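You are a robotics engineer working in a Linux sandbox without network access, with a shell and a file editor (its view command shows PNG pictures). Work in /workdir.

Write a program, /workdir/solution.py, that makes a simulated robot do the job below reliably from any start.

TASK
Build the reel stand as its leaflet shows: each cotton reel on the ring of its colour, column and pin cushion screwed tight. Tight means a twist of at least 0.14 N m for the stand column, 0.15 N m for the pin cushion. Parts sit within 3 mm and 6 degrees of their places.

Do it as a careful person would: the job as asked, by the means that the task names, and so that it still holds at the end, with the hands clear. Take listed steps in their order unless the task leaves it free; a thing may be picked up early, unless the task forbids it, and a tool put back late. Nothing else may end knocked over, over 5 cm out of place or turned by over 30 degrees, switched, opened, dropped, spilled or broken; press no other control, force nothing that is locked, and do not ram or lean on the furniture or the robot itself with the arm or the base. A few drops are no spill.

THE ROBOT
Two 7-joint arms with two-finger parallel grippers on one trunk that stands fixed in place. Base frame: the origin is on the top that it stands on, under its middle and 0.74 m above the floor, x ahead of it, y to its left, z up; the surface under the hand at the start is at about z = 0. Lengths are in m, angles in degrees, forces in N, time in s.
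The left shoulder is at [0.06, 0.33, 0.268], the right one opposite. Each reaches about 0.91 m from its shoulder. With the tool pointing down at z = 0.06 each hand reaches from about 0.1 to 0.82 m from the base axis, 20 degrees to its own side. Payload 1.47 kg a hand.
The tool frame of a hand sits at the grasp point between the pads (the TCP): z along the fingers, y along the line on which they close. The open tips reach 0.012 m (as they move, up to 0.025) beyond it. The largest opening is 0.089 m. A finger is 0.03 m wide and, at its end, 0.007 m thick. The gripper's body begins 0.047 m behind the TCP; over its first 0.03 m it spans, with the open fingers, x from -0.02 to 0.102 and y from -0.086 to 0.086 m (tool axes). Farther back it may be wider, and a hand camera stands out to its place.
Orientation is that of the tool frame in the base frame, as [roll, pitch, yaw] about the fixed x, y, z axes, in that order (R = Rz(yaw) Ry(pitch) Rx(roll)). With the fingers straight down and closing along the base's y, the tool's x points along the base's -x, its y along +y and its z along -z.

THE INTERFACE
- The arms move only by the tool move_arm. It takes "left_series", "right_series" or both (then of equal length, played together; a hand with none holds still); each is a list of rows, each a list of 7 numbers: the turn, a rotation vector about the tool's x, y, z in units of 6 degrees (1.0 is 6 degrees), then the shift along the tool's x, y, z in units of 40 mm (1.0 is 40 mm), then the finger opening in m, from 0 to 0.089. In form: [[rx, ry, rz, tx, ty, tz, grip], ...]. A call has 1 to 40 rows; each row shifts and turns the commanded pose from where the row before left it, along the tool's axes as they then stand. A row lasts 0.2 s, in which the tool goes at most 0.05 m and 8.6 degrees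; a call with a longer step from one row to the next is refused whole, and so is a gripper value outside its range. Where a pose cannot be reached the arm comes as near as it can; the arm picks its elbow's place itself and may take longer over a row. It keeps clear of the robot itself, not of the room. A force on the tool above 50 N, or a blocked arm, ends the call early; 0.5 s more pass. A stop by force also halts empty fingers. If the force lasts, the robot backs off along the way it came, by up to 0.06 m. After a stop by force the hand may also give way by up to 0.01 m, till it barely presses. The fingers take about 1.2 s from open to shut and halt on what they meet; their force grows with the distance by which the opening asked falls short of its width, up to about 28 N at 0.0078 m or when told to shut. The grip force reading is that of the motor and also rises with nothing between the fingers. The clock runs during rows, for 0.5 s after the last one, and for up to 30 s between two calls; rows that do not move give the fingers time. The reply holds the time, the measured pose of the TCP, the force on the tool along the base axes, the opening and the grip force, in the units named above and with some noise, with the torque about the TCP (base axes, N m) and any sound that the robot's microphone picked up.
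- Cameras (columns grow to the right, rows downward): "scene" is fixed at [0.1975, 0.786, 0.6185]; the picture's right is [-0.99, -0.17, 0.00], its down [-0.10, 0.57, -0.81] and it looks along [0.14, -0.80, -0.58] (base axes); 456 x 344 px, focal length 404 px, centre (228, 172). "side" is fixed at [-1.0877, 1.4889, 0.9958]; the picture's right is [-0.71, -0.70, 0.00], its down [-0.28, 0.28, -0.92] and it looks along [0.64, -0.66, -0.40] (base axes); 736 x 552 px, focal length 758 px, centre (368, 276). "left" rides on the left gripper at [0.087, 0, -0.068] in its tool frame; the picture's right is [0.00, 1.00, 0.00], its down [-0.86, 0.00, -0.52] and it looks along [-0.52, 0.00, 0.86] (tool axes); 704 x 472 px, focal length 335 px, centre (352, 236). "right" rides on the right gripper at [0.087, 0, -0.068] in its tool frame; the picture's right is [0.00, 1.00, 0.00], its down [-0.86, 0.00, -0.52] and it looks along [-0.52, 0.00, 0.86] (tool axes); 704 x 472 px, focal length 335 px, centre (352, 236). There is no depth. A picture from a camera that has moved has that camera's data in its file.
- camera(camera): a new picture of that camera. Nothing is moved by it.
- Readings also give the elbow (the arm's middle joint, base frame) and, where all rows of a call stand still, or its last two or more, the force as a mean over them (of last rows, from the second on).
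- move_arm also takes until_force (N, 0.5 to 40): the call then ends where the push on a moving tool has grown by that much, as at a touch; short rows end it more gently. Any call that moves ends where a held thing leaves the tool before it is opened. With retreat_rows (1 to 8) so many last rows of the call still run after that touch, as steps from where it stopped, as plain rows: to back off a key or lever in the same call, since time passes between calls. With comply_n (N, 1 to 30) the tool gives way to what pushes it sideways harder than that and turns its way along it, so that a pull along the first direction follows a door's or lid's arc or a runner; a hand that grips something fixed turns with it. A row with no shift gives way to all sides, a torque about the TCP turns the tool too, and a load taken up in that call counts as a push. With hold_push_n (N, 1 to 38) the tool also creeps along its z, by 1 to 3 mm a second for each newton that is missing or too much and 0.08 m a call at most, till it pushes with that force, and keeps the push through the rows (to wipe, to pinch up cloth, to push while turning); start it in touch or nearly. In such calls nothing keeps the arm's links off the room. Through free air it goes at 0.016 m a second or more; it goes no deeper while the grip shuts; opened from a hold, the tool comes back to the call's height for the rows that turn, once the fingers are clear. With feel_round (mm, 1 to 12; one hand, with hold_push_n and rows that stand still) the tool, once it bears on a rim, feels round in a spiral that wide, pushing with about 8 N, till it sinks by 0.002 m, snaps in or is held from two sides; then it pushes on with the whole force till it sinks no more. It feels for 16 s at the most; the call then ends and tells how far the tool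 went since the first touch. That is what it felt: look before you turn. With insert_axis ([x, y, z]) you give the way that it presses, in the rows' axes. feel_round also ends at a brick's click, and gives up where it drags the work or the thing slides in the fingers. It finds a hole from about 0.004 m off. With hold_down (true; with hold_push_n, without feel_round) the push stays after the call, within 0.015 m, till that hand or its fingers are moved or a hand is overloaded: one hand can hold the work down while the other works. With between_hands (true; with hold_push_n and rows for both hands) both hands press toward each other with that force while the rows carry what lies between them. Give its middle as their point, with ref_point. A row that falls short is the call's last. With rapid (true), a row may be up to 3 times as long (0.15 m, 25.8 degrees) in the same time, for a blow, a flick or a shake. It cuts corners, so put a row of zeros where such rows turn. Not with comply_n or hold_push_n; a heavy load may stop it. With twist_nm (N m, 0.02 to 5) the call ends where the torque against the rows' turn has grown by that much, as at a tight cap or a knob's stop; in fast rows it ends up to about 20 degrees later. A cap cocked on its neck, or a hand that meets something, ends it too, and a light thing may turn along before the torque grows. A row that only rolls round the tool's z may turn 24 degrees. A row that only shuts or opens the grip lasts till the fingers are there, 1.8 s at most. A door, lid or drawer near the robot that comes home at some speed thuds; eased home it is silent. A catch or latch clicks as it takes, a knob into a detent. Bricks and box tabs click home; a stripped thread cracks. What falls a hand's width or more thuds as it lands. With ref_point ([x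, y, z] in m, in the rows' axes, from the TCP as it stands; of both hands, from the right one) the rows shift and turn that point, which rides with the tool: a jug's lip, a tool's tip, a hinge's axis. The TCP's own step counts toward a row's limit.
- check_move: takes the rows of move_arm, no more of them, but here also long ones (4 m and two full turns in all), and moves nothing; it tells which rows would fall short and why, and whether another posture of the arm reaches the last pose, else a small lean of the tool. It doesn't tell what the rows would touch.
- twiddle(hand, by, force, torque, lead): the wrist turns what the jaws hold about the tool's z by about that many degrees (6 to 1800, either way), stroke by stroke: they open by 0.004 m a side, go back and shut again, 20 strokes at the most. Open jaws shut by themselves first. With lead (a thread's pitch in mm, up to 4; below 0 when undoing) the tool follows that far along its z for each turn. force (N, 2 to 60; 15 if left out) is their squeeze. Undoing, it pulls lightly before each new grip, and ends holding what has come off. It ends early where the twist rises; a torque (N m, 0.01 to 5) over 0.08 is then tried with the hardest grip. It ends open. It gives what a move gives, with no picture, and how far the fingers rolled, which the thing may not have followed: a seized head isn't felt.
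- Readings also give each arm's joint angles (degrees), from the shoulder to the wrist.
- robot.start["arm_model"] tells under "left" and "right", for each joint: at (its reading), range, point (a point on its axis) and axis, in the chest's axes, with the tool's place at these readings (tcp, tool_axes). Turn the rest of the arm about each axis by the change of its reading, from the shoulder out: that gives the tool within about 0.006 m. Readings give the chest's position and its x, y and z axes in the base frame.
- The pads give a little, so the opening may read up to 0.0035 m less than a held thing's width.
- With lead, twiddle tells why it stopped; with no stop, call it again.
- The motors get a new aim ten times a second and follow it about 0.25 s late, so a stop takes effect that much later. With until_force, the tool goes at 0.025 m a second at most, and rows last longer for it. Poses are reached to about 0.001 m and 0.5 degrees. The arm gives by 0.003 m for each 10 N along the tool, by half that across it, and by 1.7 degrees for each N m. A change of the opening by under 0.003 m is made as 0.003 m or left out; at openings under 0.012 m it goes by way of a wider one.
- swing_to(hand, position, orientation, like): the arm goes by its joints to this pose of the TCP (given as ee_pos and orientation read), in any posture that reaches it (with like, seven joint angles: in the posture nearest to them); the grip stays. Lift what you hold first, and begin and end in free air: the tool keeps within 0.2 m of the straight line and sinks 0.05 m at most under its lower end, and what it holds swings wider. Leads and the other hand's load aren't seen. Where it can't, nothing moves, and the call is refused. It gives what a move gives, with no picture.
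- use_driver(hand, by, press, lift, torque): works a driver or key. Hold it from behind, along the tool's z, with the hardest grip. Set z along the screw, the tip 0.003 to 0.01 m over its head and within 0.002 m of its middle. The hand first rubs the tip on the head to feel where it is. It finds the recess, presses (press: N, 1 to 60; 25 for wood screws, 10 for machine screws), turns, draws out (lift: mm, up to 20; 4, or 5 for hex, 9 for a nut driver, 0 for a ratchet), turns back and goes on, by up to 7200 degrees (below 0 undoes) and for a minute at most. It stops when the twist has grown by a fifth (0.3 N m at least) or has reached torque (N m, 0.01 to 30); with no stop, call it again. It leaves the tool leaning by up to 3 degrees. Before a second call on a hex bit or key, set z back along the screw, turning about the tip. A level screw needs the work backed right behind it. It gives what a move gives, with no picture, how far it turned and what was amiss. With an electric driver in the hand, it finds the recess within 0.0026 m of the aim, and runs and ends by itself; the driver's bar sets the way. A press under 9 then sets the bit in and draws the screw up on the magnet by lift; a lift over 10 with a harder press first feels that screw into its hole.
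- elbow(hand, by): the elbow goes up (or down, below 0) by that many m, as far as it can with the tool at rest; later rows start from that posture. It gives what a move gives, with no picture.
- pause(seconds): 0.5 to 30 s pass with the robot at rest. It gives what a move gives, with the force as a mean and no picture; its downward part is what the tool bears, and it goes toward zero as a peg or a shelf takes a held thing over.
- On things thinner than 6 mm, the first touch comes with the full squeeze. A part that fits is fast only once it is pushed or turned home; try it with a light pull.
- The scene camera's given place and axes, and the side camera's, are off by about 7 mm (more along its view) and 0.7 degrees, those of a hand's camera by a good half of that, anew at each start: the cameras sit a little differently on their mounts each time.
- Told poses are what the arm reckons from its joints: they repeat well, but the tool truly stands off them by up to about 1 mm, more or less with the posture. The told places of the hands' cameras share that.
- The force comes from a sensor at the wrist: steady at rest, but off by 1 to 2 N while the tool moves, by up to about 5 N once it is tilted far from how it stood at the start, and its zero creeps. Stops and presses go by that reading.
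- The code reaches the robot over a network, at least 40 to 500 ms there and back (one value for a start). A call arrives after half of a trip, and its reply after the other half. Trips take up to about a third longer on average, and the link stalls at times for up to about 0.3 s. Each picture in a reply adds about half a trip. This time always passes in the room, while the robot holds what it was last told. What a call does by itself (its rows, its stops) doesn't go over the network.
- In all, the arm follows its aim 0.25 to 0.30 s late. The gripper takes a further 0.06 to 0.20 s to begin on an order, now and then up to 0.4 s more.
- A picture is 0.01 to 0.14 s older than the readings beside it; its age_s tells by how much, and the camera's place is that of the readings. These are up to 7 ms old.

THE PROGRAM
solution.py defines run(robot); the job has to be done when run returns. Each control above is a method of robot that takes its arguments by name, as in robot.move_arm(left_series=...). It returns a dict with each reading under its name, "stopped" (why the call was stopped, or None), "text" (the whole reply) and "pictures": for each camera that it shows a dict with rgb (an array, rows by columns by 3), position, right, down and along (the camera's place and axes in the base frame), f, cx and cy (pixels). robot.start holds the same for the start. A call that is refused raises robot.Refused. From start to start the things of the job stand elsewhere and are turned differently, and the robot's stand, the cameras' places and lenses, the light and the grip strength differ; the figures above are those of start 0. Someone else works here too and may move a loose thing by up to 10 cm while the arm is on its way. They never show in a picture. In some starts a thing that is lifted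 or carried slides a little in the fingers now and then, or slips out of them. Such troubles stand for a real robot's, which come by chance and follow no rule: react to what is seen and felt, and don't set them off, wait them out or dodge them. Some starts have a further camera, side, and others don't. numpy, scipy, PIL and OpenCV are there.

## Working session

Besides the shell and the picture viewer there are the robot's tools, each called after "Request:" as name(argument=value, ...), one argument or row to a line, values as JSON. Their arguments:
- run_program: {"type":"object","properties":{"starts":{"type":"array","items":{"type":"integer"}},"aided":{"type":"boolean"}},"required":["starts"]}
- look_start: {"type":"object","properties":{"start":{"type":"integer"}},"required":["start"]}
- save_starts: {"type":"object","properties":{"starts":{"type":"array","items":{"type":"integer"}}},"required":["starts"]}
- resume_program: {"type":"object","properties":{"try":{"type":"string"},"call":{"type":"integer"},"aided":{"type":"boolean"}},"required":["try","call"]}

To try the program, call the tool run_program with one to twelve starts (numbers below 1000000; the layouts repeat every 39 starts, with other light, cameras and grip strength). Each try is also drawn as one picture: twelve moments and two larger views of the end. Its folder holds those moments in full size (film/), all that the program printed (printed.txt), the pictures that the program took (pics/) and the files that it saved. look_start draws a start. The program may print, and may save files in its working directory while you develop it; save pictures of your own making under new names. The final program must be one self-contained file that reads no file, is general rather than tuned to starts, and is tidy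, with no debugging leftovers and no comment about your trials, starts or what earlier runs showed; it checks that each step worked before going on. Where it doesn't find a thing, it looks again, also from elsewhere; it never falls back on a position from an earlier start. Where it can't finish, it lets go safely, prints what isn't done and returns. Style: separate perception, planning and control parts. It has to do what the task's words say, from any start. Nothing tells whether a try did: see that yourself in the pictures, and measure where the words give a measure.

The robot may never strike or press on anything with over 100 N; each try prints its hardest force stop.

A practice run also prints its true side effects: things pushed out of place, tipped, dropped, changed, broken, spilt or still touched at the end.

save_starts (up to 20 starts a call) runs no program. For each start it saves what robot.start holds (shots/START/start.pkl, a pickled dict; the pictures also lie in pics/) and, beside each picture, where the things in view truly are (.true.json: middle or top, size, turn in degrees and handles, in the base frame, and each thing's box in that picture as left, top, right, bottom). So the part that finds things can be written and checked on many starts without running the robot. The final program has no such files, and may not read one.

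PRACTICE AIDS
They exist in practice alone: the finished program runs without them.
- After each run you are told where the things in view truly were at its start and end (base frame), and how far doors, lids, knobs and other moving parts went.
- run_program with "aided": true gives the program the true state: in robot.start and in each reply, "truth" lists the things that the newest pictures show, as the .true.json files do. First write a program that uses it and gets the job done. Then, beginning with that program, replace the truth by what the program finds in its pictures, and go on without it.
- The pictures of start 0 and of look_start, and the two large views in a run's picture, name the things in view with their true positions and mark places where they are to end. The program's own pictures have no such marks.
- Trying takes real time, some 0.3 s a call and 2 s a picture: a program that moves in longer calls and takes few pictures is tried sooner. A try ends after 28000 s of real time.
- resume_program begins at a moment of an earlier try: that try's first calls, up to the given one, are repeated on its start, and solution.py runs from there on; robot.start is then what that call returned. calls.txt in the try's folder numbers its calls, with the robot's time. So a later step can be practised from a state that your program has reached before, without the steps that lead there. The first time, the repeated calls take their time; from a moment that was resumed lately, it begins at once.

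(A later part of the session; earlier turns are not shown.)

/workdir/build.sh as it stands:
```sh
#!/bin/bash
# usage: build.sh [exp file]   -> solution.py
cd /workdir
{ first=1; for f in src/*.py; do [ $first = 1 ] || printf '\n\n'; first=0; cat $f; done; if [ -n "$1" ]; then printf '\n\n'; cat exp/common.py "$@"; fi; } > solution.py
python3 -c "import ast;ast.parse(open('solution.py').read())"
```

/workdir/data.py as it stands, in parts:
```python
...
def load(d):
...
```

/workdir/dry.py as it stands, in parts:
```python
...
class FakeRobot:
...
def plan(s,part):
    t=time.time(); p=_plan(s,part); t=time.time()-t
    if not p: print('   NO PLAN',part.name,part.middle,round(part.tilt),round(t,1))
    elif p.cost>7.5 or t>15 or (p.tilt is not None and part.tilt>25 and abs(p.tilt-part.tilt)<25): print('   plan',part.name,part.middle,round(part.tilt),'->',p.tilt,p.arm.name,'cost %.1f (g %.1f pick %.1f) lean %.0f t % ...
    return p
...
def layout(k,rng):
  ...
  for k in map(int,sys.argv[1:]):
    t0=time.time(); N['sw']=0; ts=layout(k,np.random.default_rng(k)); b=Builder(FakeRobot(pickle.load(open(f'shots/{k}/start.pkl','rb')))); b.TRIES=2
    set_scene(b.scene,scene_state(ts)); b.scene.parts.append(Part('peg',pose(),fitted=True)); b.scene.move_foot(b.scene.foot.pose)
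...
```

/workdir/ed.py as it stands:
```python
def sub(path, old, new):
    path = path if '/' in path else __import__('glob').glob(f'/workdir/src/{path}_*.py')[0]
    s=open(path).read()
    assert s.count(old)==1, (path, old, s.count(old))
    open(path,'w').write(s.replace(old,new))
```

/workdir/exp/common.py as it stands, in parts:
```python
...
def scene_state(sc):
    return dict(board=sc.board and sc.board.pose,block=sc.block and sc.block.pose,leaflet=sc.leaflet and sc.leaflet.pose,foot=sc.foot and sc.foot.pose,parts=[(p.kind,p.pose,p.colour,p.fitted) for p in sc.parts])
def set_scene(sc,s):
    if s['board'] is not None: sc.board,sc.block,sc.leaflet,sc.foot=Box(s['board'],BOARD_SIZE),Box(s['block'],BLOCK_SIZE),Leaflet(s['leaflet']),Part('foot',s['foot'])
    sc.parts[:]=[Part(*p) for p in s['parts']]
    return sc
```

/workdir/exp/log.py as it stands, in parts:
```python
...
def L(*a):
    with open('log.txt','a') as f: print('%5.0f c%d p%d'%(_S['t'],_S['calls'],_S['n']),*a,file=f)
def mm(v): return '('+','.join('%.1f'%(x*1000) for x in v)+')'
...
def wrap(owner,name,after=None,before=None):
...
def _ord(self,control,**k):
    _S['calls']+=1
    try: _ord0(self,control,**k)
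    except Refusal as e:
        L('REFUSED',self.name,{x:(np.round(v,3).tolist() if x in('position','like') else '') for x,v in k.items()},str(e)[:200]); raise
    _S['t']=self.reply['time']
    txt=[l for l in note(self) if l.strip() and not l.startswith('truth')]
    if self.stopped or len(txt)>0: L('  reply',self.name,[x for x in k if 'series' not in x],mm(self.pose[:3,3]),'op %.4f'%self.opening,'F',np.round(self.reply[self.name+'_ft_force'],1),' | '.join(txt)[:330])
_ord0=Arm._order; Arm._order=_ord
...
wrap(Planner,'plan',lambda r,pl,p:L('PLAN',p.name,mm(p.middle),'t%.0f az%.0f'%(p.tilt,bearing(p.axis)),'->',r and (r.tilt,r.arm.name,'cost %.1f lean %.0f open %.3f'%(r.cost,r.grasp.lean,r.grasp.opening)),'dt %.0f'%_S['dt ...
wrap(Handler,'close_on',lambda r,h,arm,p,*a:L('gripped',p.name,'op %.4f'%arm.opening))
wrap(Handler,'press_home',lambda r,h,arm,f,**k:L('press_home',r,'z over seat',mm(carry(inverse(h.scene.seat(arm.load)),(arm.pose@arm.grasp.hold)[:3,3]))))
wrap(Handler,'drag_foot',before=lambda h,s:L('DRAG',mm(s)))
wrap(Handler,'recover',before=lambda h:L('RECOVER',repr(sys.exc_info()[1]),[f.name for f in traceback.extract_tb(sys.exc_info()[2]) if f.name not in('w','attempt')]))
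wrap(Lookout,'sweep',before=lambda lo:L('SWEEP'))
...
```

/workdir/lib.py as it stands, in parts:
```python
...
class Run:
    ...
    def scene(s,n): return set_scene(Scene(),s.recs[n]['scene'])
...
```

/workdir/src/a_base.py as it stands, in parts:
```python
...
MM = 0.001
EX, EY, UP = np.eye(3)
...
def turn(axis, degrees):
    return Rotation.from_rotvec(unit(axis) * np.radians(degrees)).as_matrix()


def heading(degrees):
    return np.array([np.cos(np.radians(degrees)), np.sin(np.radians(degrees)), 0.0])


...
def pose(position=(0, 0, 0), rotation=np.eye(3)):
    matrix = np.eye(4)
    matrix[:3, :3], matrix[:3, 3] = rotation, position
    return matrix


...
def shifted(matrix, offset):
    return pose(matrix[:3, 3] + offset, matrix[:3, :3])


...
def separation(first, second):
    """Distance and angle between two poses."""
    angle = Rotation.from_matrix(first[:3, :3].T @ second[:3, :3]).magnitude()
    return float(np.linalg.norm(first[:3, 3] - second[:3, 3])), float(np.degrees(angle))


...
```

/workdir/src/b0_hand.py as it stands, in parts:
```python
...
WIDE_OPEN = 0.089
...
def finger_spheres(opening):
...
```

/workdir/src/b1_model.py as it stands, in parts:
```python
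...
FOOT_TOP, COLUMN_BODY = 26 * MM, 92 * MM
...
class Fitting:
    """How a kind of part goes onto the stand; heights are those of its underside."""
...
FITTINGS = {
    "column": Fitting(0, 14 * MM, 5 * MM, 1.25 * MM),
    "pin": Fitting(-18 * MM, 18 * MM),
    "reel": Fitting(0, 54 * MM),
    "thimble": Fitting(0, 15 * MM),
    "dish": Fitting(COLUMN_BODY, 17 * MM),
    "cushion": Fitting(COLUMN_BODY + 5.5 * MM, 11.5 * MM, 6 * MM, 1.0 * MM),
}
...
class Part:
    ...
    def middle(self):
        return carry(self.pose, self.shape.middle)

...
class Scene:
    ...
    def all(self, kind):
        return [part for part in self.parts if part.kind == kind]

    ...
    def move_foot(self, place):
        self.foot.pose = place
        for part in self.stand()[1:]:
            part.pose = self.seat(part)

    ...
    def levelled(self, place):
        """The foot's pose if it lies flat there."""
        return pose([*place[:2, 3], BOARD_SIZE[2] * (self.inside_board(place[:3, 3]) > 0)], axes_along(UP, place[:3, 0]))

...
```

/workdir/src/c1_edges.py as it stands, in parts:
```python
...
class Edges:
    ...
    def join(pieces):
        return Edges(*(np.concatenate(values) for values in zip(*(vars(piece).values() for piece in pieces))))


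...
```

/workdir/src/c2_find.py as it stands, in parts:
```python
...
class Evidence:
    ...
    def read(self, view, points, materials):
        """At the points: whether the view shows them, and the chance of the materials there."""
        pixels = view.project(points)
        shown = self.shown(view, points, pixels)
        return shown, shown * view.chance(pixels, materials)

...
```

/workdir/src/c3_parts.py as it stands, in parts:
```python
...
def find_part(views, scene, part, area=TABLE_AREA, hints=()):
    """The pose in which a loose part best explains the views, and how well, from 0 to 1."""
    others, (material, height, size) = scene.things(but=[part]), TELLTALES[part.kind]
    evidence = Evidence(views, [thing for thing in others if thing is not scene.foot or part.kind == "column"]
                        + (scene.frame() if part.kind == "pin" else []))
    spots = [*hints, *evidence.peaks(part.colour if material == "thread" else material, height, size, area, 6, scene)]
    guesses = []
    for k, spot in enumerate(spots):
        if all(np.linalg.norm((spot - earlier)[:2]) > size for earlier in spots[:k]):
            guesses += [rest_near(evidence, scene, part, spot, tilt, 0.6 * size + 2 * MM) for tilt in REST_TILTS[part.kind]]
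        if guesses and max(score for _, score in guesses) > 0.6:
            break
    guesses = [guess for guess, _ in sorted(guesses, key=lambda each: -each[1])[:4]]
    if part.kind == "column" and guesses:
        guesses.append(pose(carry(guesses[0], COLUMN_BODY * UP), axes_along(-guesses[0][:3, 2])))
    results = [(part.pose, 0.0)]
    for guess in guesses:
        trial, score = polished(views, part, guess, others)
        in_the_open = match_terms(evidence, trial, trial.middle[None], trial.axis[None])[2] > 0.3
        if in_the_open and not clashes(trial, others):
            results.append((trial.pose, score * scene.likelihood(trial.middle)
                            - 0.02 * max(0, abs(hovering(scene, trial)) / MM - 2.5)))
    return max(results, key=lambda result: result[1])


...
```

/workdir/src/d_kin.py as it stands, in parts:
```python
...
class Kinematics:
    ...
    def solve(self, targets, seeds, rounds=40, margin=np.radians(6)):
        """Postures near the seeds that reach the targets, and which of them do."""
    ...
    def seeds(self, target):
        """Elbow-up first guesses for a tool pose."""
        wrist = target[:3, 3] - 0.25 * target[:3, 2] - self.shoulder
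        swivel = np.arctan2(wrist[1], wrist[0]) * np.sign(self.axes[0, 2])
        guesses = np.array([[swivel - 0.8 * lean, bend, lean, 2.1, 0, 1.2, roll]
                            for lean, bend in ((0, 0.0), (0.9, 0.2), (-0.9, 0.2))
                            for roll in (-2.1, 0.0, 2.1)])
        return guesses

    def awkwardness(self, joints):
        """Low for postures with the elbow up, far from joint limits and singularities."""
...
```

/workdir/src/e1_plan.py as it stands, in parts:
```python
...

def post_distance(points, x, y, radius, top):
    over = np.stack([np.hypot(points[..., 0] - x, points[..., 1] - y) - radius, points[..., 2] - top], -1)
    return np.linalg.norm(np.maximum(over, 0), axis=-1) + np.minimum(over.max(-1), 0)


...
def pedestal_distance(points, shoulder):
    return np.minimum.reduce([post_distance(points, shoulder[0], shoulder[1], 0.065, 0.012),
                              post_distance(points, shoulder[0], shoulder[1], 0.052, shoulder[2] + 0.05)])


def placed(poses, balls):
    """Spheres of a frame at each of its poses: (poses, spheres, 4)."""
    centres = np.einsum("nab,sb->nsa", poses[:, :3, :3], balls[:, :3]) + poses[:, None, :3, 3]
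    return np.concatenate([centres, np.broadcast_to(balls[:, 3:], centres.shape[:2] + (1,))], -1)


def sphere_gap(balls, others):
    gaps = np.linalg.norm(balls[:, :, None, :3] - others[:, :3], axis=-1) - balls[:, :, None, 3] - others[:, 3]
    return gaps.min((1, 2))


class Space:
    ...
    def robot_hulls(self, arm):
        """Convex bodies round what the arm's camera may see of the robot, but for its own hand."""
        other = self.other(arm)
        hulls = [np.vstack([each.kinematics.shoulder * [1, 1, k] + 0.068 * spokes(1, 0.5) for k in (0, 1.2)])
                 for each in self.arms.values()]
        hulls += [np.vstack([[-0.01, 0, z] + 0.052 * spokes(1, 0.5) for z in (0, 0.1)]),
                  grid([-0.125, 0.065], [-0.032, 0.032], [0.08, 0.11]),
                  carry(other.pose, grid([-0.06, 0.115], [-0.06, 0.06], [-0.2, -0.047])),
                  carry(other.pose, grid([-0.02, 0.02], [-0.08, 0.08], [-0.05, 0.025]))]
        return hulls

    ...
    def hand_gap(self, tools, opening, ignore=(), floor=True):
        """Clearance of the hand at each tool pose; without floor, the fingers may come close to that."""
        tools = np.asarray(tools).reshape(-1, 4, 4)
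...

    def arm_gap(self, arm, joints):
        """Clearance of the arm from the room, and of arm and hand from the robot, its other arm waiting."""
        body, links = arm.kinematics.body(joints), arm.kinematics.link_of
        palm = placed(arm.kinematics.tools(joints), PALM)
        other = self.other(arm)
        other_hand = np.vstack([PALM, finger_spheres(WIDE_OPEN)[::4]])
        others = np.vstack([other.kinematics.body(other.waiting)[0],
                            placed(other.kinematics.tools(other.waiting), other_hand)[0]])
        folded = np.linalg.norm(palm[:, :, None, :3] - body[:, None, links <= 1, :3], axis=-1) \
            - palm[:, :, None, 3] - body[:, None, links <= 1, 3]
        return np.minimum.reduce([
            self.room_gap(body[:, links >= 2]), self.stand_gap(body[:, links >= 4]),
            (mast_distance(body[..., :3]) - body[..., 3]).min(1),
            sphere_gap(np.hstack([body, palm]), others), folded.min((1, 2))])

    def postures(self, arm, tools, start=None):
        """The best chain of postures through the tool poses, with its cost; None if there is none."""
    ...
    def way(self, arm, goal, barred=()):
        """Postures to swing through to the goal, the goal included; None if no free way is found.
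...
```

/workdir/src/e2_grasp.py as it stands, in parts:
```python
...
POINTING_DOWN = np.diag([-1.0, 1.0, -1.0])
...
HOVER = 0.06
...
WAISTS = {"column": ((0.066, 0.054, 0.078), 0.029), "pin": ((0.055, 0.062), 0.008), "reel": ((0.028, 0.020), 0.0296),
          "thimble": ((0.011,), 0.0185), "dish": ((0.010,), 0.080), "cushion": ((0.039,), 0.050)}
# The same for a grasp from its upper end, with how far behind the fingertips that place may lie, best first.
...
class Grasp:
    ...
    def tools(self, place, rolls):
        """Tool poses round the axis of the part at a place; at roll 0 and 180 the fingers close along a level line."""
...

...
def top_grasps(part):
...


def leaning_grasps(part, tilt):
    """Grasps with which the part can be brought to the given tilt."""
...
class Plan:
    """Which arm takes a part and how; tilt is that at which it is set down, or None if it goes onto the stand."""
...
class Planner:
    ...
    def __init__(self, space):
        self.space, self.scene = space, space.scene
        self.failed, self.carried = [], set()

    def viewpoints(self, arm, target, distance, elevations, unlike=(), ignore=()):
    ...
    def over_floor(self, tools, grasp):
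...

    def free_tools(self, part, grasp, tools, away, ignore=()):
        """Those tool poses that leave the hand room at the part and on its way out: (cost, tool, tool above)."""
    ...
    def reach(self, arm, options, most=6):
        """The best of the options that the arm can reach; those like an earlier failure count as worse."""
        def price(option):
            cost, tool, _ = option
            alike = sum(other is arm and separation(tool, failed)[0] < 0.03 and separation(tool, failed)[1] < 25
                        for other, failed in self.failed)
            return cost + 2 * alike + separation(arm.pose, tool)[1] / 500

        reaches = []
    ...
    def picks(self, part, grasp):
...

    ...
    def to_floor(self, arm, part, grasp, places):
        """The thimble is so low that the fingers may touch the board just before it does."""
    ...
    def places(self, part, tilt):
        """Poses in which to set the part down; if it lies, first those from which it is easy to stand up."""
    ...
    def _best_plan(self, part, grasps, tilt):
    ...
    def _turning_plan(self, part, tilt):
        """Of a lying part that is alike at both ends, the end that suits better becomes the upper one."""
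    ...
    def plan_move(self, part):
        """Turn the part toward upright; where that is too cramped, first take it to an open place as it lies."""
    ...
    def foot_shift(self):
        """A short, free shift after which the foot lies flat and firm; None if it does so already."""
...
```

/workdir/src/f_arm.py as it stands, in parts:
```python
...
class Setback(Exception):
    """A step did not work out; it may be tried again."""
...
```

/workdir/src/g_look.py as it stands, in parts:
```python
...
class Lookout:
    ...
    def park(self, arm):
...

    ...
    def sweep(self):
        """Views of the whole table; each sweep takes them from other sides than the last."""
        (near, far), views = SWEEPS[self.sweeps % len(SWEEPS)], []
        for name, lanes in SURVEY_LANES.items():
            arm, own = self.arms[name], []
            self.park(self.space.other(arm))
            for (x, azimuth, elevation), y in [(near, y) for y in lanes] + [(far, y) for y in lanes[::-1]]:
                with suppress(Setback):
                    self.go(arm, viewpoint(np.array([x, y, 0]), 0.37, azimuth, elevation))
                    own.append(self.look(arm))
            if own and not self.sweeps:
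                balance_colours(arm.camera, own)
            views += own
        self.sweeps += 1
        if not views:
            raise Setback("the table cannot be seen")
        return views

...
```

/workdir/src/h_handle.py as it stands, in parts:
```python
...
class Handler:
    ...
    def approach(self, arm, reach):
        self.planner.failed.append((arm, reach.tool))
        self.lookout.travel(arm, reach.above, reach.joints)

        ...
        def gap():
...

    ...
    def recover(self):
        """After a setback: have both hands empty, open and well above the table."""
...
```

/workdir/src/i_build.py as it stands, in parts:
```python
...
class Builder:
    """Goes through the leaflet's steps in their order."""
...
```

```bash
cd /workdir && export OMP_NUM_THREADS=1 OPENBLAS_NUM_THREADS=1 && python3 - <<'EOF'
from ed import sub
sub('b1','Fitting(COLUMN_BODY + 5.5 * MM, 11.5 * MM, 6 * MM, 1.0 * MM)','Fitting(COLUMN_BODY + 5 * MM, 12 * MM, 6 * MM, 1.0 * MM)')
sub('e1','''        other = self.other(arm)
        other_hand =''','''        fingers = placed(arm.kinematics.tools(joints), finger_spheres(WIDE_OPEN)[::4])
        other = self.other(arm)
        other_hand =''')
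sub('e1','''            sphere_gap(np.hstack([body, palm]), others), folded.min((1, 2))])''','''            sphere_gap(np.hstack([body, palm]), others) - ARMS_APART, folded.min((1, 2)),
            (pedestal_distance(fingers[..., :3], other.kinematics.shoulder) - fingers[..., 3]).min(1) - ARMS_APART])''')
sub('e1','''def post_distance(''','''ARMS_APART = 0.037  # the robot does not let its arms come nearer to each other


def post_distance(''')
sub('e2','''            alike = sum(other is arm and separation(tool, failed)[0] < 0.03 and separation(tool, failed)[1] < 25
                        for other, failed in self.failed)
            return cost + 2 * alike + separation(arm.pose, tool)[1] / 500
''','''            offsets = [separation(tool, failed) for other, failed in self.failed if other is arm]
            return cost + separation(arm.pose, tool)[1] / 500 \\
                + sum(1.0 + 1.5 * (angle < 25) for distance, angle in offsets if distance < 0.04)
''')
sub('e2','''        self.failed, self.carried = [], set()
''','''        self.latest, self.failed, self.carried = [], [], set()

    def note_outcome(self, worked):
        """After a setback, the latest approach and those like it count as worse."""
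        self.failed += [] if worked else self.latest
        self.latest = []
''')
sub('h','self.planner.failed.append((arm, reach.tool))','self.planner.latest = [(arm, reach.tool)]')
sub('i','''            with suppress(Setback):
                self.handler.recover()
            return False
        self.planner.failed.clear()
''','''            self.planner.note_outcome(False)
            with suppress(Setback):
                self.handler.recover()
            return False
        self.planner.note_outcome(True)
''')
sub('c3','''    if part.kind == "column" and guesses:
''','''    guesses += [part.pose] * (len(hints) > 0)
    if part.kind == "column" and guesses:
''')
sub('exp/log.py',"wrap(Handler,'recover',before=lambda h:L('RECOVER',","wrap(Arm,'set_grip',lambda r,arm,o:o==0 and L('shut',arm.name,mm(arm.pose[:3,3]),'op %.4f'%arm.opening))\nwrap(Handler,'recover',before=lambda h:L('RECOVER',")
sub('exp/log.py',"wrap(Handler,'close_on',lambda r,h,arm,p,*a:L('gripped',p.name,'op %.4f'%arm.opening))\n","")
sub('exp/log.py',"' | '.join(txt)[:330]","' | '.join(txt).replace('the force on the tool changed by as much as was asked','TOUCH').split('; the commanded')[0][:330]")
EOF
./build.sh exp/log.py; (python3 dry.py $(seq 0 2 38) > /tmp/dry_a.txt 2>&1 &) ; timeout 570 python3 dry.py $(seq 1 2 37) > /tmp/dry_b.txt 2>&1; cat /tmp/dry_a.txt /tmp/dry_b.txt | grep -v "missing \[\]" | grep -B1 "^ \|Setback" | grep -v "^--" | cut -c1-150
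```

```text
layout 0 shift [ 0.046 -0.006  0.   ]
   NO PLAN dish [0.204  0.234  0.0176] 12 17.4
Setback with the dish: there is no way to take it.
   NO PLAN dish [0.204  0.234  0.0176] 12 19.4
Setback with the dish: there is no way to take it.
   missing ['the dish', 'the cushion'] swings 67 t 55
layout 2 shift None
   plan column [ 0.12   -0.038   0.0198] 98 -> 90 left cost 5.4 (g 1.1 pick 4.0) lean 94 t 6.5
   plan dish [0.239 0.308 0.019] 0 -> 0 right cost 4.6 (g 1.3 pick 2.7) lean 8 t 16.5
Setback with the cushion: there is no free way for the arm.
Setback with the cushion: there is no free way for the arm.
   missing ['the cushion'] swings 92 t 67
layout 6 shift None
   plan column [0.46   0.344  0.0159] 91 -> 90 left cost 1.6 (g 0.0 pick 0.7) lean 90 t 3.7
   plan purple reel [0.497  0.058  0.0232] 63 -> 0 left cost 12.3 (g 3.0 pick 8.6) lean 62 t 10.6
   NO PLAN dish [0.189 0.285 0.019] 0 7.1
Setback with the dish: there is no way to take it.
   NO PLAN dish [0.189 0.285 0.019] 0 7.3
Setback with the dish: there is no way to take it.
   missing ['the dish', 'the cushion'] swings 102 t 68
layout 8 shift None
   plan red reel [ 0.157  -0.327   0.0148] 90 -> 90 right cost 12.4 (g 2.6 pick 9.3) lean 90 t 13.3
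   plan thimble [ 0.228 -0.363  0.011] 0 -> 0 right cost 5.6 (g 1.3 pick 4.2) lean 8 t 23.5
layout 10 shift None
   plan thimble [ 0.46  -0.332  0.011] 0 -> 0 right cost 7.8 (g 1.4 pick 5.7) lean 0 t 4.9
   plan cushion [ 0.213 -0.38   0.038] 0 -> 0 left cost 4.0 (g 0.8 pick 2.3) lean 30 t 15.5
layout 12 shift None
   plan column [0.525  0.219  0.0159] 91 -> 90 left cost 1.2 (g 0.0 pick 0.1) lean 90 t 4.8
   plan red reel [ 0.473  -0.151   0.0148] 90 -> 90 right cost 2.5 (g 0.6 pick 1.6) lean 90 t 11.2
layout 16 shift None
   plan column [0.133  0.113  0.0198] 98 -> 90 right cost 0.9 (g 0.0 pick 0.5) lean 94 t 5.5
Setback with the dish: there is no free way for the arm.
   plan dish [0.193 0.21  0.019] 0 -> None left cost 8.9 (g 0.0 pick 8.4) lean 0 t 4.9
Setback with the dish: there is no free way for the arm.
   missing ['the dish', 'the cushion'] swings 94 t 62
layout 3 shift None
   NO PLAN dish [0.194  0.229  0.0183] 13 9.0
Setback with the dish: there is no way to take it.
   NO PLAN dish [0.194  0.229  0.0183] 13 8.7
Setback with the dish: there is no way to take it.
   missing ['the dish', 'the cushion'] swings 71 t 52
layout 5 shift None
   plan dish [0.162 0.199 0.019] 0 -> 0 right cost 4.9 (g 1.5 pick 2.5) lean 15 t 18.1
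layout 7 shift None
   plan column [0.277  0.26   0.0249] 91 -> 90 right cost 2.0 (g 0.0 pick 0.6) lean 90 t 4.8
   plan green reel [ 0.167 -0.204  0.031] 0 -> 0 left cost 2.6 (g 0.4 pick 1.7) lean 15 t 19.8
layout 11 shift None
   plan dish [0.181  0.191  0.0156] 9 -> 0 right cost 3.8 (g 1.3 pick 2.4) lean 12 t 16.8
layout 19 shift [0.036 0.    0.   ]
   plan column [0.53   0.073  0.0159] 91 -> 90 left cost 4.4 (g 0.9 pick 2.8) lean 90 t 6.4
   plan yellow reel [ 0.163  -0.318   0.0148] 90 -> 0 right cost 9.8 (g 1.7 pick 5.6) lean 53 t 5.6
Setback with the purple reel: there is no free way for the arm.
   plan thimble [ 0.268 -0.458  0.02 ] 0 -> None right cost 9.4 (g 0.0 pick 1.3) lean 0 t 2.3
Setback with the dish: there is no free way for the arm.
   plan dish [0.21   0.173  0.0184] 10 -> None left cost 9.4 (g 0.0 pick 9.3) lean 0 t 4.3
Setback with the dish: there is no free way for the arm.
   missing ['the dish', 'the cushion'] swings 93 t 62
layout 21 shift None
   plan thimble [ 0.234 -0.301  0.02 ] 0 -> 0 left cost 4.9 (g 1.3 pick 2.8) lean 8 t 23.8
   plan cushion [ 0.183 -0.221  0.038] 0 -> 0 left cost 2.8 (g 0.8 pick 1.5) lean 30 t 16.7
layout 23 shift None
   NO PLAN column [0.484  0.009  0.0198] 98 13.2
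Setback with the column: there is no way to take it.
   NO PLAN column [0.484  0.009  0.0198] 98 14.6
Setback with the column: there is no way to take it.
   missing ['the column', 'the pin for the purple ring'] swings 11 t 29
```

```bash
cd /workdir && export OMP_NUM_THREADS=1 OPENBLAS_NUM_THREADS=1 && cat > t_near.py <<'EOF'
from dry import *
b=Builder(FakeRobot(pickle.load(open('shots/0/start.pkl','rb')))); ts=layout(0,np.random.default_rng(0)); set_scene(b.scene,scene_state(ts)); lo=b.lookout
b.scene.parts.clear()
lo.park(lo.arms['left']); lo.park(lo.arms['right']); arm=lo.arms['left']; K=arm.kinematics
print(np.degrees(K.limits).round().T, K.points.round(3))
rng=np.random.default_rng(0)
for r in (0.12,0.135,0.15,0.17,0.2):
  for z in (0.03,0.09):
    res=[]
    for roll in range(0,360,45):
        T=pose(np.array([0.06,0.33,z])+r*heading(-33),turn(UP,roll-33)@POINTING_DOWN)
        S=np.vstack([K.seeds(T),rng.uniform(K.limits[:,0].clip(-3,3),K.limits[:,1].clip(-3,3),(150,7))])
        J,ok=K.solve(T,S,rounds=80); gap=lo.space.arm_gap(arm,J); aw=K.awkwardness(J); c=np.where(ok&(gap>0.008),aw+(np.maximum(0,0.04-gap)/0.025)**2,99)
        i=c.argmin(); res.append('%s%.1f/%.1f'%('' if lo.space.hand_gap(T,0.089,floor=False)[0]>0 else 'H',c[:9].min(),c[i]))
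        if roll==0: best=(np.degrees(J[i]).round(),round(gap[i],3),ok[:9].sum(),gap[:9].round(3))
    print(r,z,' '.join(res)); print('      ',*best)
EOF
python3 t_near.py
```

```text
[[-175. -116. -175.   -3. -175.  -95. -175.]
 [ 175.  118.  175.  181.  175.  178.  175.]] [[ 0.06   0.33   0.268]
 [ 0.06   0.33   0.268]
 [-0.012  0.212  0.526]
 [ 0.036  0.222  0.544]
 [ 0.37   0.33   0.559]
 [ 0.37   0.33   0.559]
 [ 0.44   0.358  0.462]]
0.12 0.03 H99.0/5.7 H99.0/5.7 H99.0/5.7 99.0/5.7 H99.0/6.4 99.0/5.7 H99.0/5.7 H99.0/5.8
       [  -8.  -14.   31.  170. -162.  -23.  -28.] 0.012 0 [0.021 0.018 0.021 0.021 0.021 0.021 0.021 0.021 0.021]
0.12 0.09 H99.0/99.0 H99.0/99.0 H99.0/99.0 99.0/99.0 H99.0/99.0 99.0/99.0 H99.0/99.0 H99.0/99.0
       [  92. -110.  -59.  175.  -57.  116. -124.] -0.002 0 [-0.002 -0.002 -0.002 -0.002 -0.002 -0.    -0.    -0.002 -0.002]
0.135 0.03 H99.0/4.6 99.0/4.6 H99.0/4.6 99.0/4.5 99.0/4.6 99.0/4.5 H99.0/4.6 99.0/4.5
       [121. -38. -65. 175. 121. -40.  81.] 0.012 0 [0.023 0.022 0.023 0.022 0.022 0.022 0.022 0.022 0.022]
0.135 0.09 H99.0/4.0 99.0/4.0 H99.0/4.0 99.0/4.1 99.0/4.0 99.0/4.0 H99.0/4.0 99.0/4.0
       [  -3.  -26.   25.  165. -163.  -40.  -26.] 0.012 0 [0.007 0.009 0.007 0.007 0.007 0.009 0.009 0.007 0.007]
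0.15 0.03 H99.0/3.4 99.0/3.3 H99.0/3.3 99.0/3.3 99.0/3.4 99.0/3.3 H99.0/3.6 99.0/3.3
       [132. -60. -78. 175. 105. -61.  93.] 0.025 0 [0.022 0.022 0.022 0.022 0.022 0.022 0.022 0.022 0.022]
0.15 0.09 H99.0/3.0 99.0/3.1 H99.0/3.0 99.0/3.0 99.0/3.1 99.0/3.1 H99.0/3.0 99.0/3.0
       [ 80. -25. -34. 163. 159. -40.  31.] 0.021 0 [0.01  0.01  0.01  0.01  0.01  0.009 0.009 0.01  0.01 ]
0.17 0.03 H99.0/2.4 99.0/2.3 99.0/3.2 99.0/2.2 99.0/2.3 99.0/2.4 99.0/2.5 99.0/2.3
       [ -67.  -54.   79.  170. -107.  -56.  -88.] 0.035 0 [0.023 0.023 0.023 0.023 0.023 0.023 0.023 0.023 0.023]
0.17 0.09 H99.0/1.7 99.0/1.6 99.0/1.6 99.0/1.7 99.0/1.8 99.0/1.7 99.0/2.1 99.0/1.6
       [ -56.  -53.   62.  165. -126.  -61.  -74.] 0.026 0 [0.01  0.01  0.01  0.01  0.01  0.009 0.01  0.009 0.01 ]
0.2 0.03 99.0/1.4 99.0/1.6 3.0/1.6 99.0/1.8 99.0/1.6 99.0/1.4 3.0/1.5 99.0/1.5
       [137. -64. -85. 165. 102. -66.  88.] 0.072 0 [0.024 0.023 0.023 0.024 0.024 0.023 0.024 0.024 0.023]
0.2 0.09 3.1/1.2 3.1/1.5 3.1/1.3 3.1/1.7 3.1/1.1 3.1/1.3 3.1/1.0 3.1/1.2
       [ -62.  -54.   69.  160. -122.  -63.  -74.] 0.031 9 [0.016 0.016 0.016 0.016 0.016 0.016 0.016 0.016 0.016]
```

```bash
cd /workdir && export OMP_NUM_THREADS=1 OPENBLAS_NUM_THREADS=1 && python3 - <<'EOF'
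from ed import sub
sub('d','''        """Elbow-up first guesses for a tool pose."""
        wrist = target[:3, 3] - 0.25 * target[:3, 2] - self.shoulder
        swivel = np.arctan2(wrist[1], wrist[0]) * np.sign(self.axes[0, 2])
        guesses = np.array([[swivel - 0.8 * lean, bend, lean, 2.1, 0, 1.2, roll]
                            for lean, bend in ((0, 0.0), (0.9, 0.2), (-0.9, 0.2))
                            for roll in (-2.1, 0.0, 2.1)])
        return guesses
''','''        """First guesses for a tool pose: elbow up, and close to the arm's own base also with the wrist turned over."""
        wrist = target[:3, 3] - 0.25 * target[:3, 2] - self.shoulder
        swivel = np.arctan2(wrist[1], wrist[0]) * np.sign(self.axes[0, 2])
        guesses = [[swivel - 0.8 * lean, bend, lean, 2.1, 0, 1.2] for lean, bend in ((0, 0.0), (0.9, 0.2), (-0.9, 0.2))]
        if np.linalg.norm(wrist) < 0.23:
            guesses += [[swivel - 1.4 * side, -0.9, 1.1 * side, 2.9, -2.2 * side, -1.0] for side in (-1, 1)]
        return np.array([[*guess, roll] for guess in guesses for roll in (-2.1, 0.0, 2.1)])
''')
sub('e2','"dish": ((0.010,), 0.080)','"dish": ((0.010, 0.015), 0.080)')
EOF
cat >> t_near.py <<'EOF'
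print('ways')
for r in (0.14,0.17):
  for roll in (45,135,180):
    T=pose(np.array([0.06,0.33,0.03])+r*heading(-33),turn(UP,roll-33)@POINTING_DOWN)
    f=lo.space.postures(arm,[shifted(T,0.06*UP),T])
    if f:
        arm.joints=lo.space.postures(arm,[pose([0.3,0.15,0.2],POINTING_DOWN)])[0][0]
        t=time.time(); w=lo.space.way(arm,f[0][0]); print(r,roll,round(f[1],1),round(time.time()-t,1),w and np.degrees(w).round())
EOF
python3 t_near.py | grep -v "^    "
```

```text
[[-175. -116. -175.   -3. -175.  -95. -175.]
 [ 175.  118.  175.  181.  175.  178.  175.]] [[ 0.06   0.33   0.268]
 [ 0.06   0.33   0.268]
 [-0.012  0.212  0.526]
 [ 0.036  0.222  0.544]
 [ 0.37   0.33   0.559]
 [ 0.37   0.33   0.559]
 [ 0.44   0.358  0.462]]
0.12 0.03 H99.0/5.7 H99.0/5.7 H99.0/5.7 99.0/5.7 H99.0/6.4 99.0/5.7 H99.0/5.7 H99.0/5.8
0.12 0.09 H99.0/99.0 H99.0/99.0 H99.0/99.0 99.0/99.0 H99.0/99.0 99.0/99.0 H99.0/99.0 H99.0/99.0
0.135 0.03 H99.0/4.6 99.0/4.5 H99.0/4.6 99.0/4.5 99.0/4.6 99.0/4.5 H99.0/4.6 99.0/4.5
0.135 0.09 H99.0/4.0 99.0/4.0 H99.0/4.0 99.0/4.1 99.0/4.0 99.0/4.0 H99.0/4.0 99.0/4.0
0.15 0.03 H99.0/3.4 99.0/3.3 H99.0/3.3 99.0/3.3 99.0/3.3 99.0/3.3 H99.0/3.3 99.0/3.3
0.15 0.09 H99.0/3.0 99.0/3.0 H99.0/3.0 99.0/3.0 99.0/3.1 99.0/3.1 H99.0/3.0 99.0/3.0
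0.17 0.03 H99.0/2.3 99.0/2.3 99.0/2.4 99.0/2.2 99.0/2.3 99.0/2.3 99.0/2.2 99.0/2.3
0.17 0.09 H99.0/1.7 99.0/1.6 99.0/1.6 99.0/1.6 99.0/1.7 99.0/1.7 99.0/1.6 99.0/1.6
0.2 0.03 99.0/1.4 99.0/1.6 3.0/1.6 99.0/1.4 99.0/1.4 99.0/1.4 3.0/1.4 99.0/1.5
0.2 0.09 3.1/1.0 3.1/1.1 3.1/1.1 3.1/1.0 3.1/1.1 3.1/1.0 3.1/1.0 3.1/1.1
ways
0.14 45 5.1 5.1 None
0.14 135 6.2 6.0 None
0.17 45 2.6 5.7 None
0.17 135 2.5 3.2 None
0.17 180 2.4 5.1 None
```

```bash
cd /workdir && export OMP_NUM_THREADS=1 OPENBLAS_NUM_THREADS=1 && python3 - <<'EOF'
from ed import sub
sub('d','''        """First guesses for a tool pose: elbow up, and close to the arm's own base also with the wrist turned over."""
''','''        """Elbow-up first guesses for a tool pose."""
''')
sub('d','''        guesses = [[swivel - 0.8 * lean, bend, lean, 2.1, 0, 1.2] for lean, bend in ((0, 0.0), (0.9, 0.2), (-0.9, 0.2))]
        if np.linalg.norm(wrist) < 0.23:
            guesses += [[swivel - 1.4 * side, -0.9, 1.1 * side, 2.9, -2.2 * side, -1.0] for side in (-1, 1)]
        return np.array([[*guess, roll] for guess in guesses for roll in (-2.1, 0.0, 2.1)])
''','''        return np.array([[swivel - 0.8 * lean, bend, lean, 2.1, 0, 1.2, roll]
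                         for lean, bend in ((0, 0.0), (0.9, 0.2), (-0.9, 0.2)) for roll in (-2.1, 0.0, 2.1)])
''')
EOF
cat /tmp/dry_a.txt /tmp/dry_b.txt | grep -c layout; cat > t_dish.py <<'EOF'
from dry import *
for k,kind in [(int(a.split(':')[0]),a.split(':')[1]) for a in sys.argv[1:]]:
    b=Builder(FakeRobot(pickle.load(open(f'shots/{k}/start.pkl','rb')))); ts=layout(k,np.random.default_rng(k)); set_scene(b.scene,scene_state(ts)); lo=b.lookout; sc=b.scene
    sh=b.planner.foot_shift()
    if sh is not None: sc.move_foot(sc.levelled(shifted(sc.foot.pose,sh)))
    for kk in FITTINGS:
        if kk==kind: break
        for p in sc.all(kk): p.fitted=True
    sc.move_foot(sc.foot.pose); lo.park(lo.arms['left']); lo.park(lo.arms['right'])
    part=sc.all(kind)[0]; print('layout',k,kind,part.middle,round(part.tilt),'r',[round(np.linalg.norm((a.kinematics.shoulder-part.middle)[:2]),3) for a in lo.arms.values()])
    G=leaning_grasps(part,0); print(len(G),'grasps'); seen=set()
    for g in G:
        key=round(g.lean)
        opts=b.planner.picks(part,g)
        if not opts or key in seen: continue
        r=[b.planner.reach(a,opts) for a in lo.arms.values()]
        if any(r): seen.add(key); print('  #%d lean %d cost %.1f nopts %d'%(G.index(g),key,g.cost,len(opts)),[x and round(x.cost,1) for x in r])
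    t=time.time(); p=b.planner.plan(part); print(' ->',p and (p.arm.name,round(p.cost,1),round(p.grasp.lean)),round(time.time()-t,1))
EOF
timeout 550 python3 t_dish.py 0:dish 6:dish 3:dish
```

```text
29
layout 0 dish [0.204  0.234  0.0176] 12 r [np.float64(0.173), np.float64(0.582)]
768 grasps
  #19 lean 21 cost 0.7 nopts 2 [np.float64(4.2), None]
  #52 lean 24 cost 1.1 nopts 2 [np.float64(3.6), np.float64(2.1)]
  #79 lean 2 cost 1.2 nopts 6 [np.float64(7.8), None]
  #84 lean 14 cost 1.2 nopts 2 [None, np.float64(2.8)]
  #125 lean 36 cost 1.5 nopts 1 [np.float64(3.6), None]
  #210 lean 51 cost 1.9 nopts 1 [np.float64(5.7), np.float64(3.8)]
  #309 lean 6 cost 2.2 nopts 20 [np.float64(8.3), None]
   NO PLAN dish [0.204  0.234  0.0176] 12 16.8
 -> None 16.8
layout 6 dish [0.189 0.285 0.019] 0 r [np.float64(0.137), np.float64(0.628)]
768 grasps
  #8 lean 15 cost 0.4 nopts 2 [np.float64(3.7), None]
  #52 lean 30 cost 1.1 nopts 4 [np.float64(1.9), np.float64(1.9)]
  #109 lean 45 cost 1.4 nopts 4 [np.float64(4.0), None]
   NO PLAN dish [0.189 0.285 0.019] 0 8.0
 -> None 8.0
layout 3 dish [0.194  0.229  0.0183] 13 r [np.float64(0.168), np.float64(0.575)]
768 grasps
  #9 lean 21 cost 0.4 nopts 1 [np.float64(5.2), None]
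  #22 lean 24 cost 0.8 nopts 1 [np.float64(4.0), np.float64(1.8)]
  #53 lean 36 cost 1.1 nopts 2 [np.float64(3.6), None]
  #82 lean 1 cost 1.2 nopts 8 [np.float64(9.2), None]
  #109 lean 52 cost 1.4 nopts 3 [np.float64(6.0), np.float64(3.3)]
   NO PLAN dish [0.194  0.229  0.0183] 13 10.3
 -> None 10.3
```

```bash
cd /workdir && export OMP_NUM_THREADS=1 OPENBLAS_NUM_THREADS=1 && cat >> t_dish.py <<'EOF'
    pl=b.planner.places(part,0); print([p[:2,3].round(2).tolist() for p in pl], 'foot',sc.foot.middle.round(2),'block',sc.block.pose[:2,3].round(2))
    n=0
    for i,g in enumerate(G):
        opts=b.planner.picks(part,g)
        if not opts: continue
        for a in lo.arms.values():
            r=b.planner.reach(a,opts)
            if r:
                n+=1; tools=g.tools(pl[0],range(0,360,20)); f=b.planner.to_floor(a,part,g,pl)
                print(i,a.name,round(g.lean),'over',b.planner.over_floor(tools,g).max().round(4),'free',[len(b.planner.free_tools(part,g,g.tools(p,range(0,360,20)),HOVER*UP)) for p in pl],f and round(f.cost,1))
        if n>7: break
EOF
timeout 550 python3 t_dish.py 6:dish 0:dish | grep -v "^  #"
```

```text
layout 6 dish [0.189 0.285 0.019] 0 r [np.float64(0.137), np.float64(0.628)]
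768 grasps
   NO PLAN dish [0.189 0.285 0.019] 0 7.8
 -> None 7.8
[[0.3, 0.22], [0.27, 0.16], [0.28, -0.19], [0.36, -0.18]] foot [ 0.34 -0.02  0.03] block [0.4  0.19]
8 left 15 over -0.0072 free [0, 0, 0, 0] None
11 left 15 over -0.0072 free [0, 0, 0, 0] None
18 left 15 over -0.0022 free [0, 0, 0, 0] None
21 left 15 over -0.0022 free [0, 0, 0, 0] None
44 left 15 over -0.0024 free [0, 0, 0, 0] None
47 left 15 over -0.0024 free [0, 0, 0, 0] None
52 left 30 over -0.004 free [0, 0, 0, 0] None
52 right 30 over -0.004 free [0, 0, 0, 0] None
layout 0 dish [0.204  0.234  0.0176] 12 r [np.float64(0.173), np.float64(0.582)]
768 grasps
   NO PLAN dish [0.204  0.234  0.0176] 12 13.2
 -> None 13.2
[[0.29, 0.19], [0.32, 0.25], [0.32, 0.31], [0.41, 0.05]] foot [0.24 0.03 0.03] block [0.42 0.24]
19 left 21 over -0.0031 free [0, 0, 0, 0] None
21 left 21 over -0.0031 free [0, 0, 0, 0] None
21 right 21 over -0.0031 free [0, 0, 0, 0] None
45 left 21 over -0.0034 free [0, 0, 0, 0] None
47 left 21 over -0.0034 free [0, 0, 0, 0] None
47 right 21 over -0.0034 free [0, 0, 0, 0] None
52 left 24 over -0.0034 free [0, 0, 0, 0] None
52 right 24 over -0.0034 free [0, 0, 0, 0] None
```

```bash
cd /workdir && export OMP_NUM_THREADS=1 OPENBLAS_NUM_THREADS=1 && python3 - <<'EOF'
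from ed import sub
sub('e2','''    def to_floor(self, arm, part, grasp, places):
        """The thimble is so low that the fingers may touch the board just before it does."""
        for place in places:
            tools = grasp.tools(place, range(0, 360, 20) if place[2, 2] > 0.9 else (0, 180))
            lift = np.clip(MM - self.over_floor(tools, grasp).max(), 0, 8 * MM if part.kind == "thimble" else 0)
            tools[:, 2, 3] += lift
            reach = self.reach(arm, self.free_tools(part, replace(grasp, slack=0.014), tools, HOVER * UP), most=3)
            if reach:
                return replace(reach, cost=reach.cost + lift / 0.004)
        return None
''','''    def settings(self, part, grasp, place):
        """The ways to set a part down at a place. The thimble is so low that the fingers may touch the board first."""
        tools = grasp.tools(place, range(0, 360, 20) if place[2, 2] > 0.9 else (0, 180))
        lift = np.clip(MM - self.over_floor(tools, grasp).max(), 0, 8 * MM if part.kind == "thimble" else 0)
        tools[:, 2, 3] += lift
        return [(cost + lift / 0.004, tool, above)
                for cost, tool, above in self.free_tools(part, replace(grasp, slack=0.014), tools, HOVER * UP)]

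    def to_floor(self, arm, part, grasp, places):
        return next(filter(None, (self.reach(arm, self.settings(part, grasp, place), most=3) for place in places)), None)
''')
sub('e2','''    def _best_plan(self, part, grasps, tilt):
        best, places = None, None if tilt is None else self.places(part, tilt)
        for arm in sorted(self.space.arms.values(), key=lambda arm: np.linalg.norm(arm.pose[:3, 3] - part.middle)):
            handicap, found, missed = 0.4 * arm.parked, 0, 0
            for grasp in grasps:
                if found == 4 or missed == 25 or (best and best.cost < 2 * grasp.cost + handicap + 0.6):
                    break
                options = self.picks(part, grasp)
                pick = self.reach(arm, options)
''','''    def _best_plan(self, part, grasps, tilt, patience=30):
        best, places = None, None if tilt is None else self.places(part, tilt)

        @cache
        def picks(grasp):
            options = self.picks(part, grasp)
            return options if options and (tilt is None or any(self.settings(part, grasp, place) for place in places)) else []

        for arm in sorted(self.space.arms.values(), key=lambda arm: np.linalg.norm(arm.pose[:3, 3] - part.middle)):
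            handicap, found, missed = 0.4 * arm.parked, 0, 0
            for grasp in grasps:
                if found == 4 or missed == patience or (best and best.cost < 2 * grasp.cost + handicap + 0.6):
                    break
                options = picks(grasp)
                pick = self.reach(arm, options)
''')
sub('e2','''                    best = Plan(arm, grasp, pick, pick.cost + place.cost + handicap, tilt)
        return best
''','''                    best = Plan(arm, grasp, pick, pick.cost + place.cost + handicap, tilt)
        return best or (self._best_plan(part, grasps, tilt, 200) if patience < min(200, len(grasps)) else None)
''')
sub('a','from itertools import islice','from functools import cache\nfrom itertools import islice')
EOF
python3 --version; sed -i '/pl=b.planner.places/,$d' t_dish.py; timeout 550 python3 t_dish.py 6:dish 0:dish 3:dish 16:dish 19:dish| grep -v "^  #\|grasps"
```

```text
Python 3.13.15
layout 6 dish [0.189 0.285 0.019] 0 r [np.float64(0.137), np.float64(0.628)]
   plan dish [0.189 0.285 0.019] 0 -> 0 left cost 6.4 (g 1.3 pick 4.4) lean 15 t 19.5
 -> ('left', np.float64(6.4), 15) 19.5
layout 0 dish [0.204  0.234  0.0176] 12 r [np.float64(0.173), np.float64(0.582)]
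   plan dish [0.204  0.234  0.0176] 12 -> 0 right cost 4.6 (g 1.3 pick 2.7) lean 21 t 36.1
 -> ('right', np.float64(4.6), 21) 36.1
layout 3 dish [0.194  0.229  0.0183] 13 r [np.float64(0.168), np.float64(0.575)]
   plan dish [0.194  0.229  0.0183] 13 -> 0 right cost 5.2 (g 1.3 pick 3.2) lean 21 t 22.1
 -> ('right', np.float64(5.2), 21) 22.1
layout 16 dish [0.193 0.21  0.019] 0 r [np.float64(0.179), np.float64(0.556)]
 -> ('left', np.float64(6.4), 0) 4.7
layout 19 dish [0.21   0.173  0.0184] 10 r [np.float64(0.217), np.float64(0.525)]
 -> ('left', np.float64(7.3), 0) 3.5
```

```bash
cd /workdir && python3 - <<'EOF'
from ed import sub
sub('e2','''        """Onto the stand if the part can be taken as it must be held there, else to a better place on the board."""
        plan = self._best_plan(part, top_grasps(part), None) if part.tilt < 25 else None
        if not plan and part.kind == "pin":
            plan = self._turning_plan(part, None)
        return plan or self.plan_move(part)
''','''        """Onto the stand if the part can well be taken as it must be held there, else to a better place on the board."""
        plan = self._best_plan(part, top_grasps(part), None) if part.tilt < 25 else None
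        if not plan and part.kind == "pin":
            plan = self._turning_plan(part, None)
        if plan and plan.reach.cost < 5:
            return plan
        move = self.plan_move(part)
        return move if not plan or (move and move.reach.cost + 1.5 < plan.reach.cost) else plan
''')
EOF
cat > rep.py <<'EOF'
"""summarise logs of a run number: setbacks and odd things"""
import sys,glob,re
for d in sorted(glob.glob(f'/workdir/runs/{sys.argv[1]}_start*'),key=lambda d:int(d.split('start')[-1])):
    L=open(d+'/log.txt').read().split('\n'); out=[]
    for i,l in enumerate(L):
        if 'RECOVER Setback' in l: out.append(l[:18].strip()+' '+re.sub(r"stopped in row \d+ \((\w)\w+ hand\)|; the commanded.*?'\)",'',l.split('Setback(')[1])[:150])
        elif 'SWEEP' in l and i: out.append(l.strip())
        elif 'press_home False' in l or 'Traceback' in l or '-> None' in l: out.append(l.strip()[:110])
    print(d.split('/')[-1],'refused',sum('REFUSED' in l for l in L),'feel',sum("'feel_round'" in l for l in L),'nothome',sum(re.search('is_home.*False',l) is not None for l in L),L[-2].strip()[:40])
    for o in out[:int(sys.argv[2]) if len(sys.argv)>2 else 8]: print('    ',o)
EOF
./build.sh exp/log.py
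```

```text
(no output)
```

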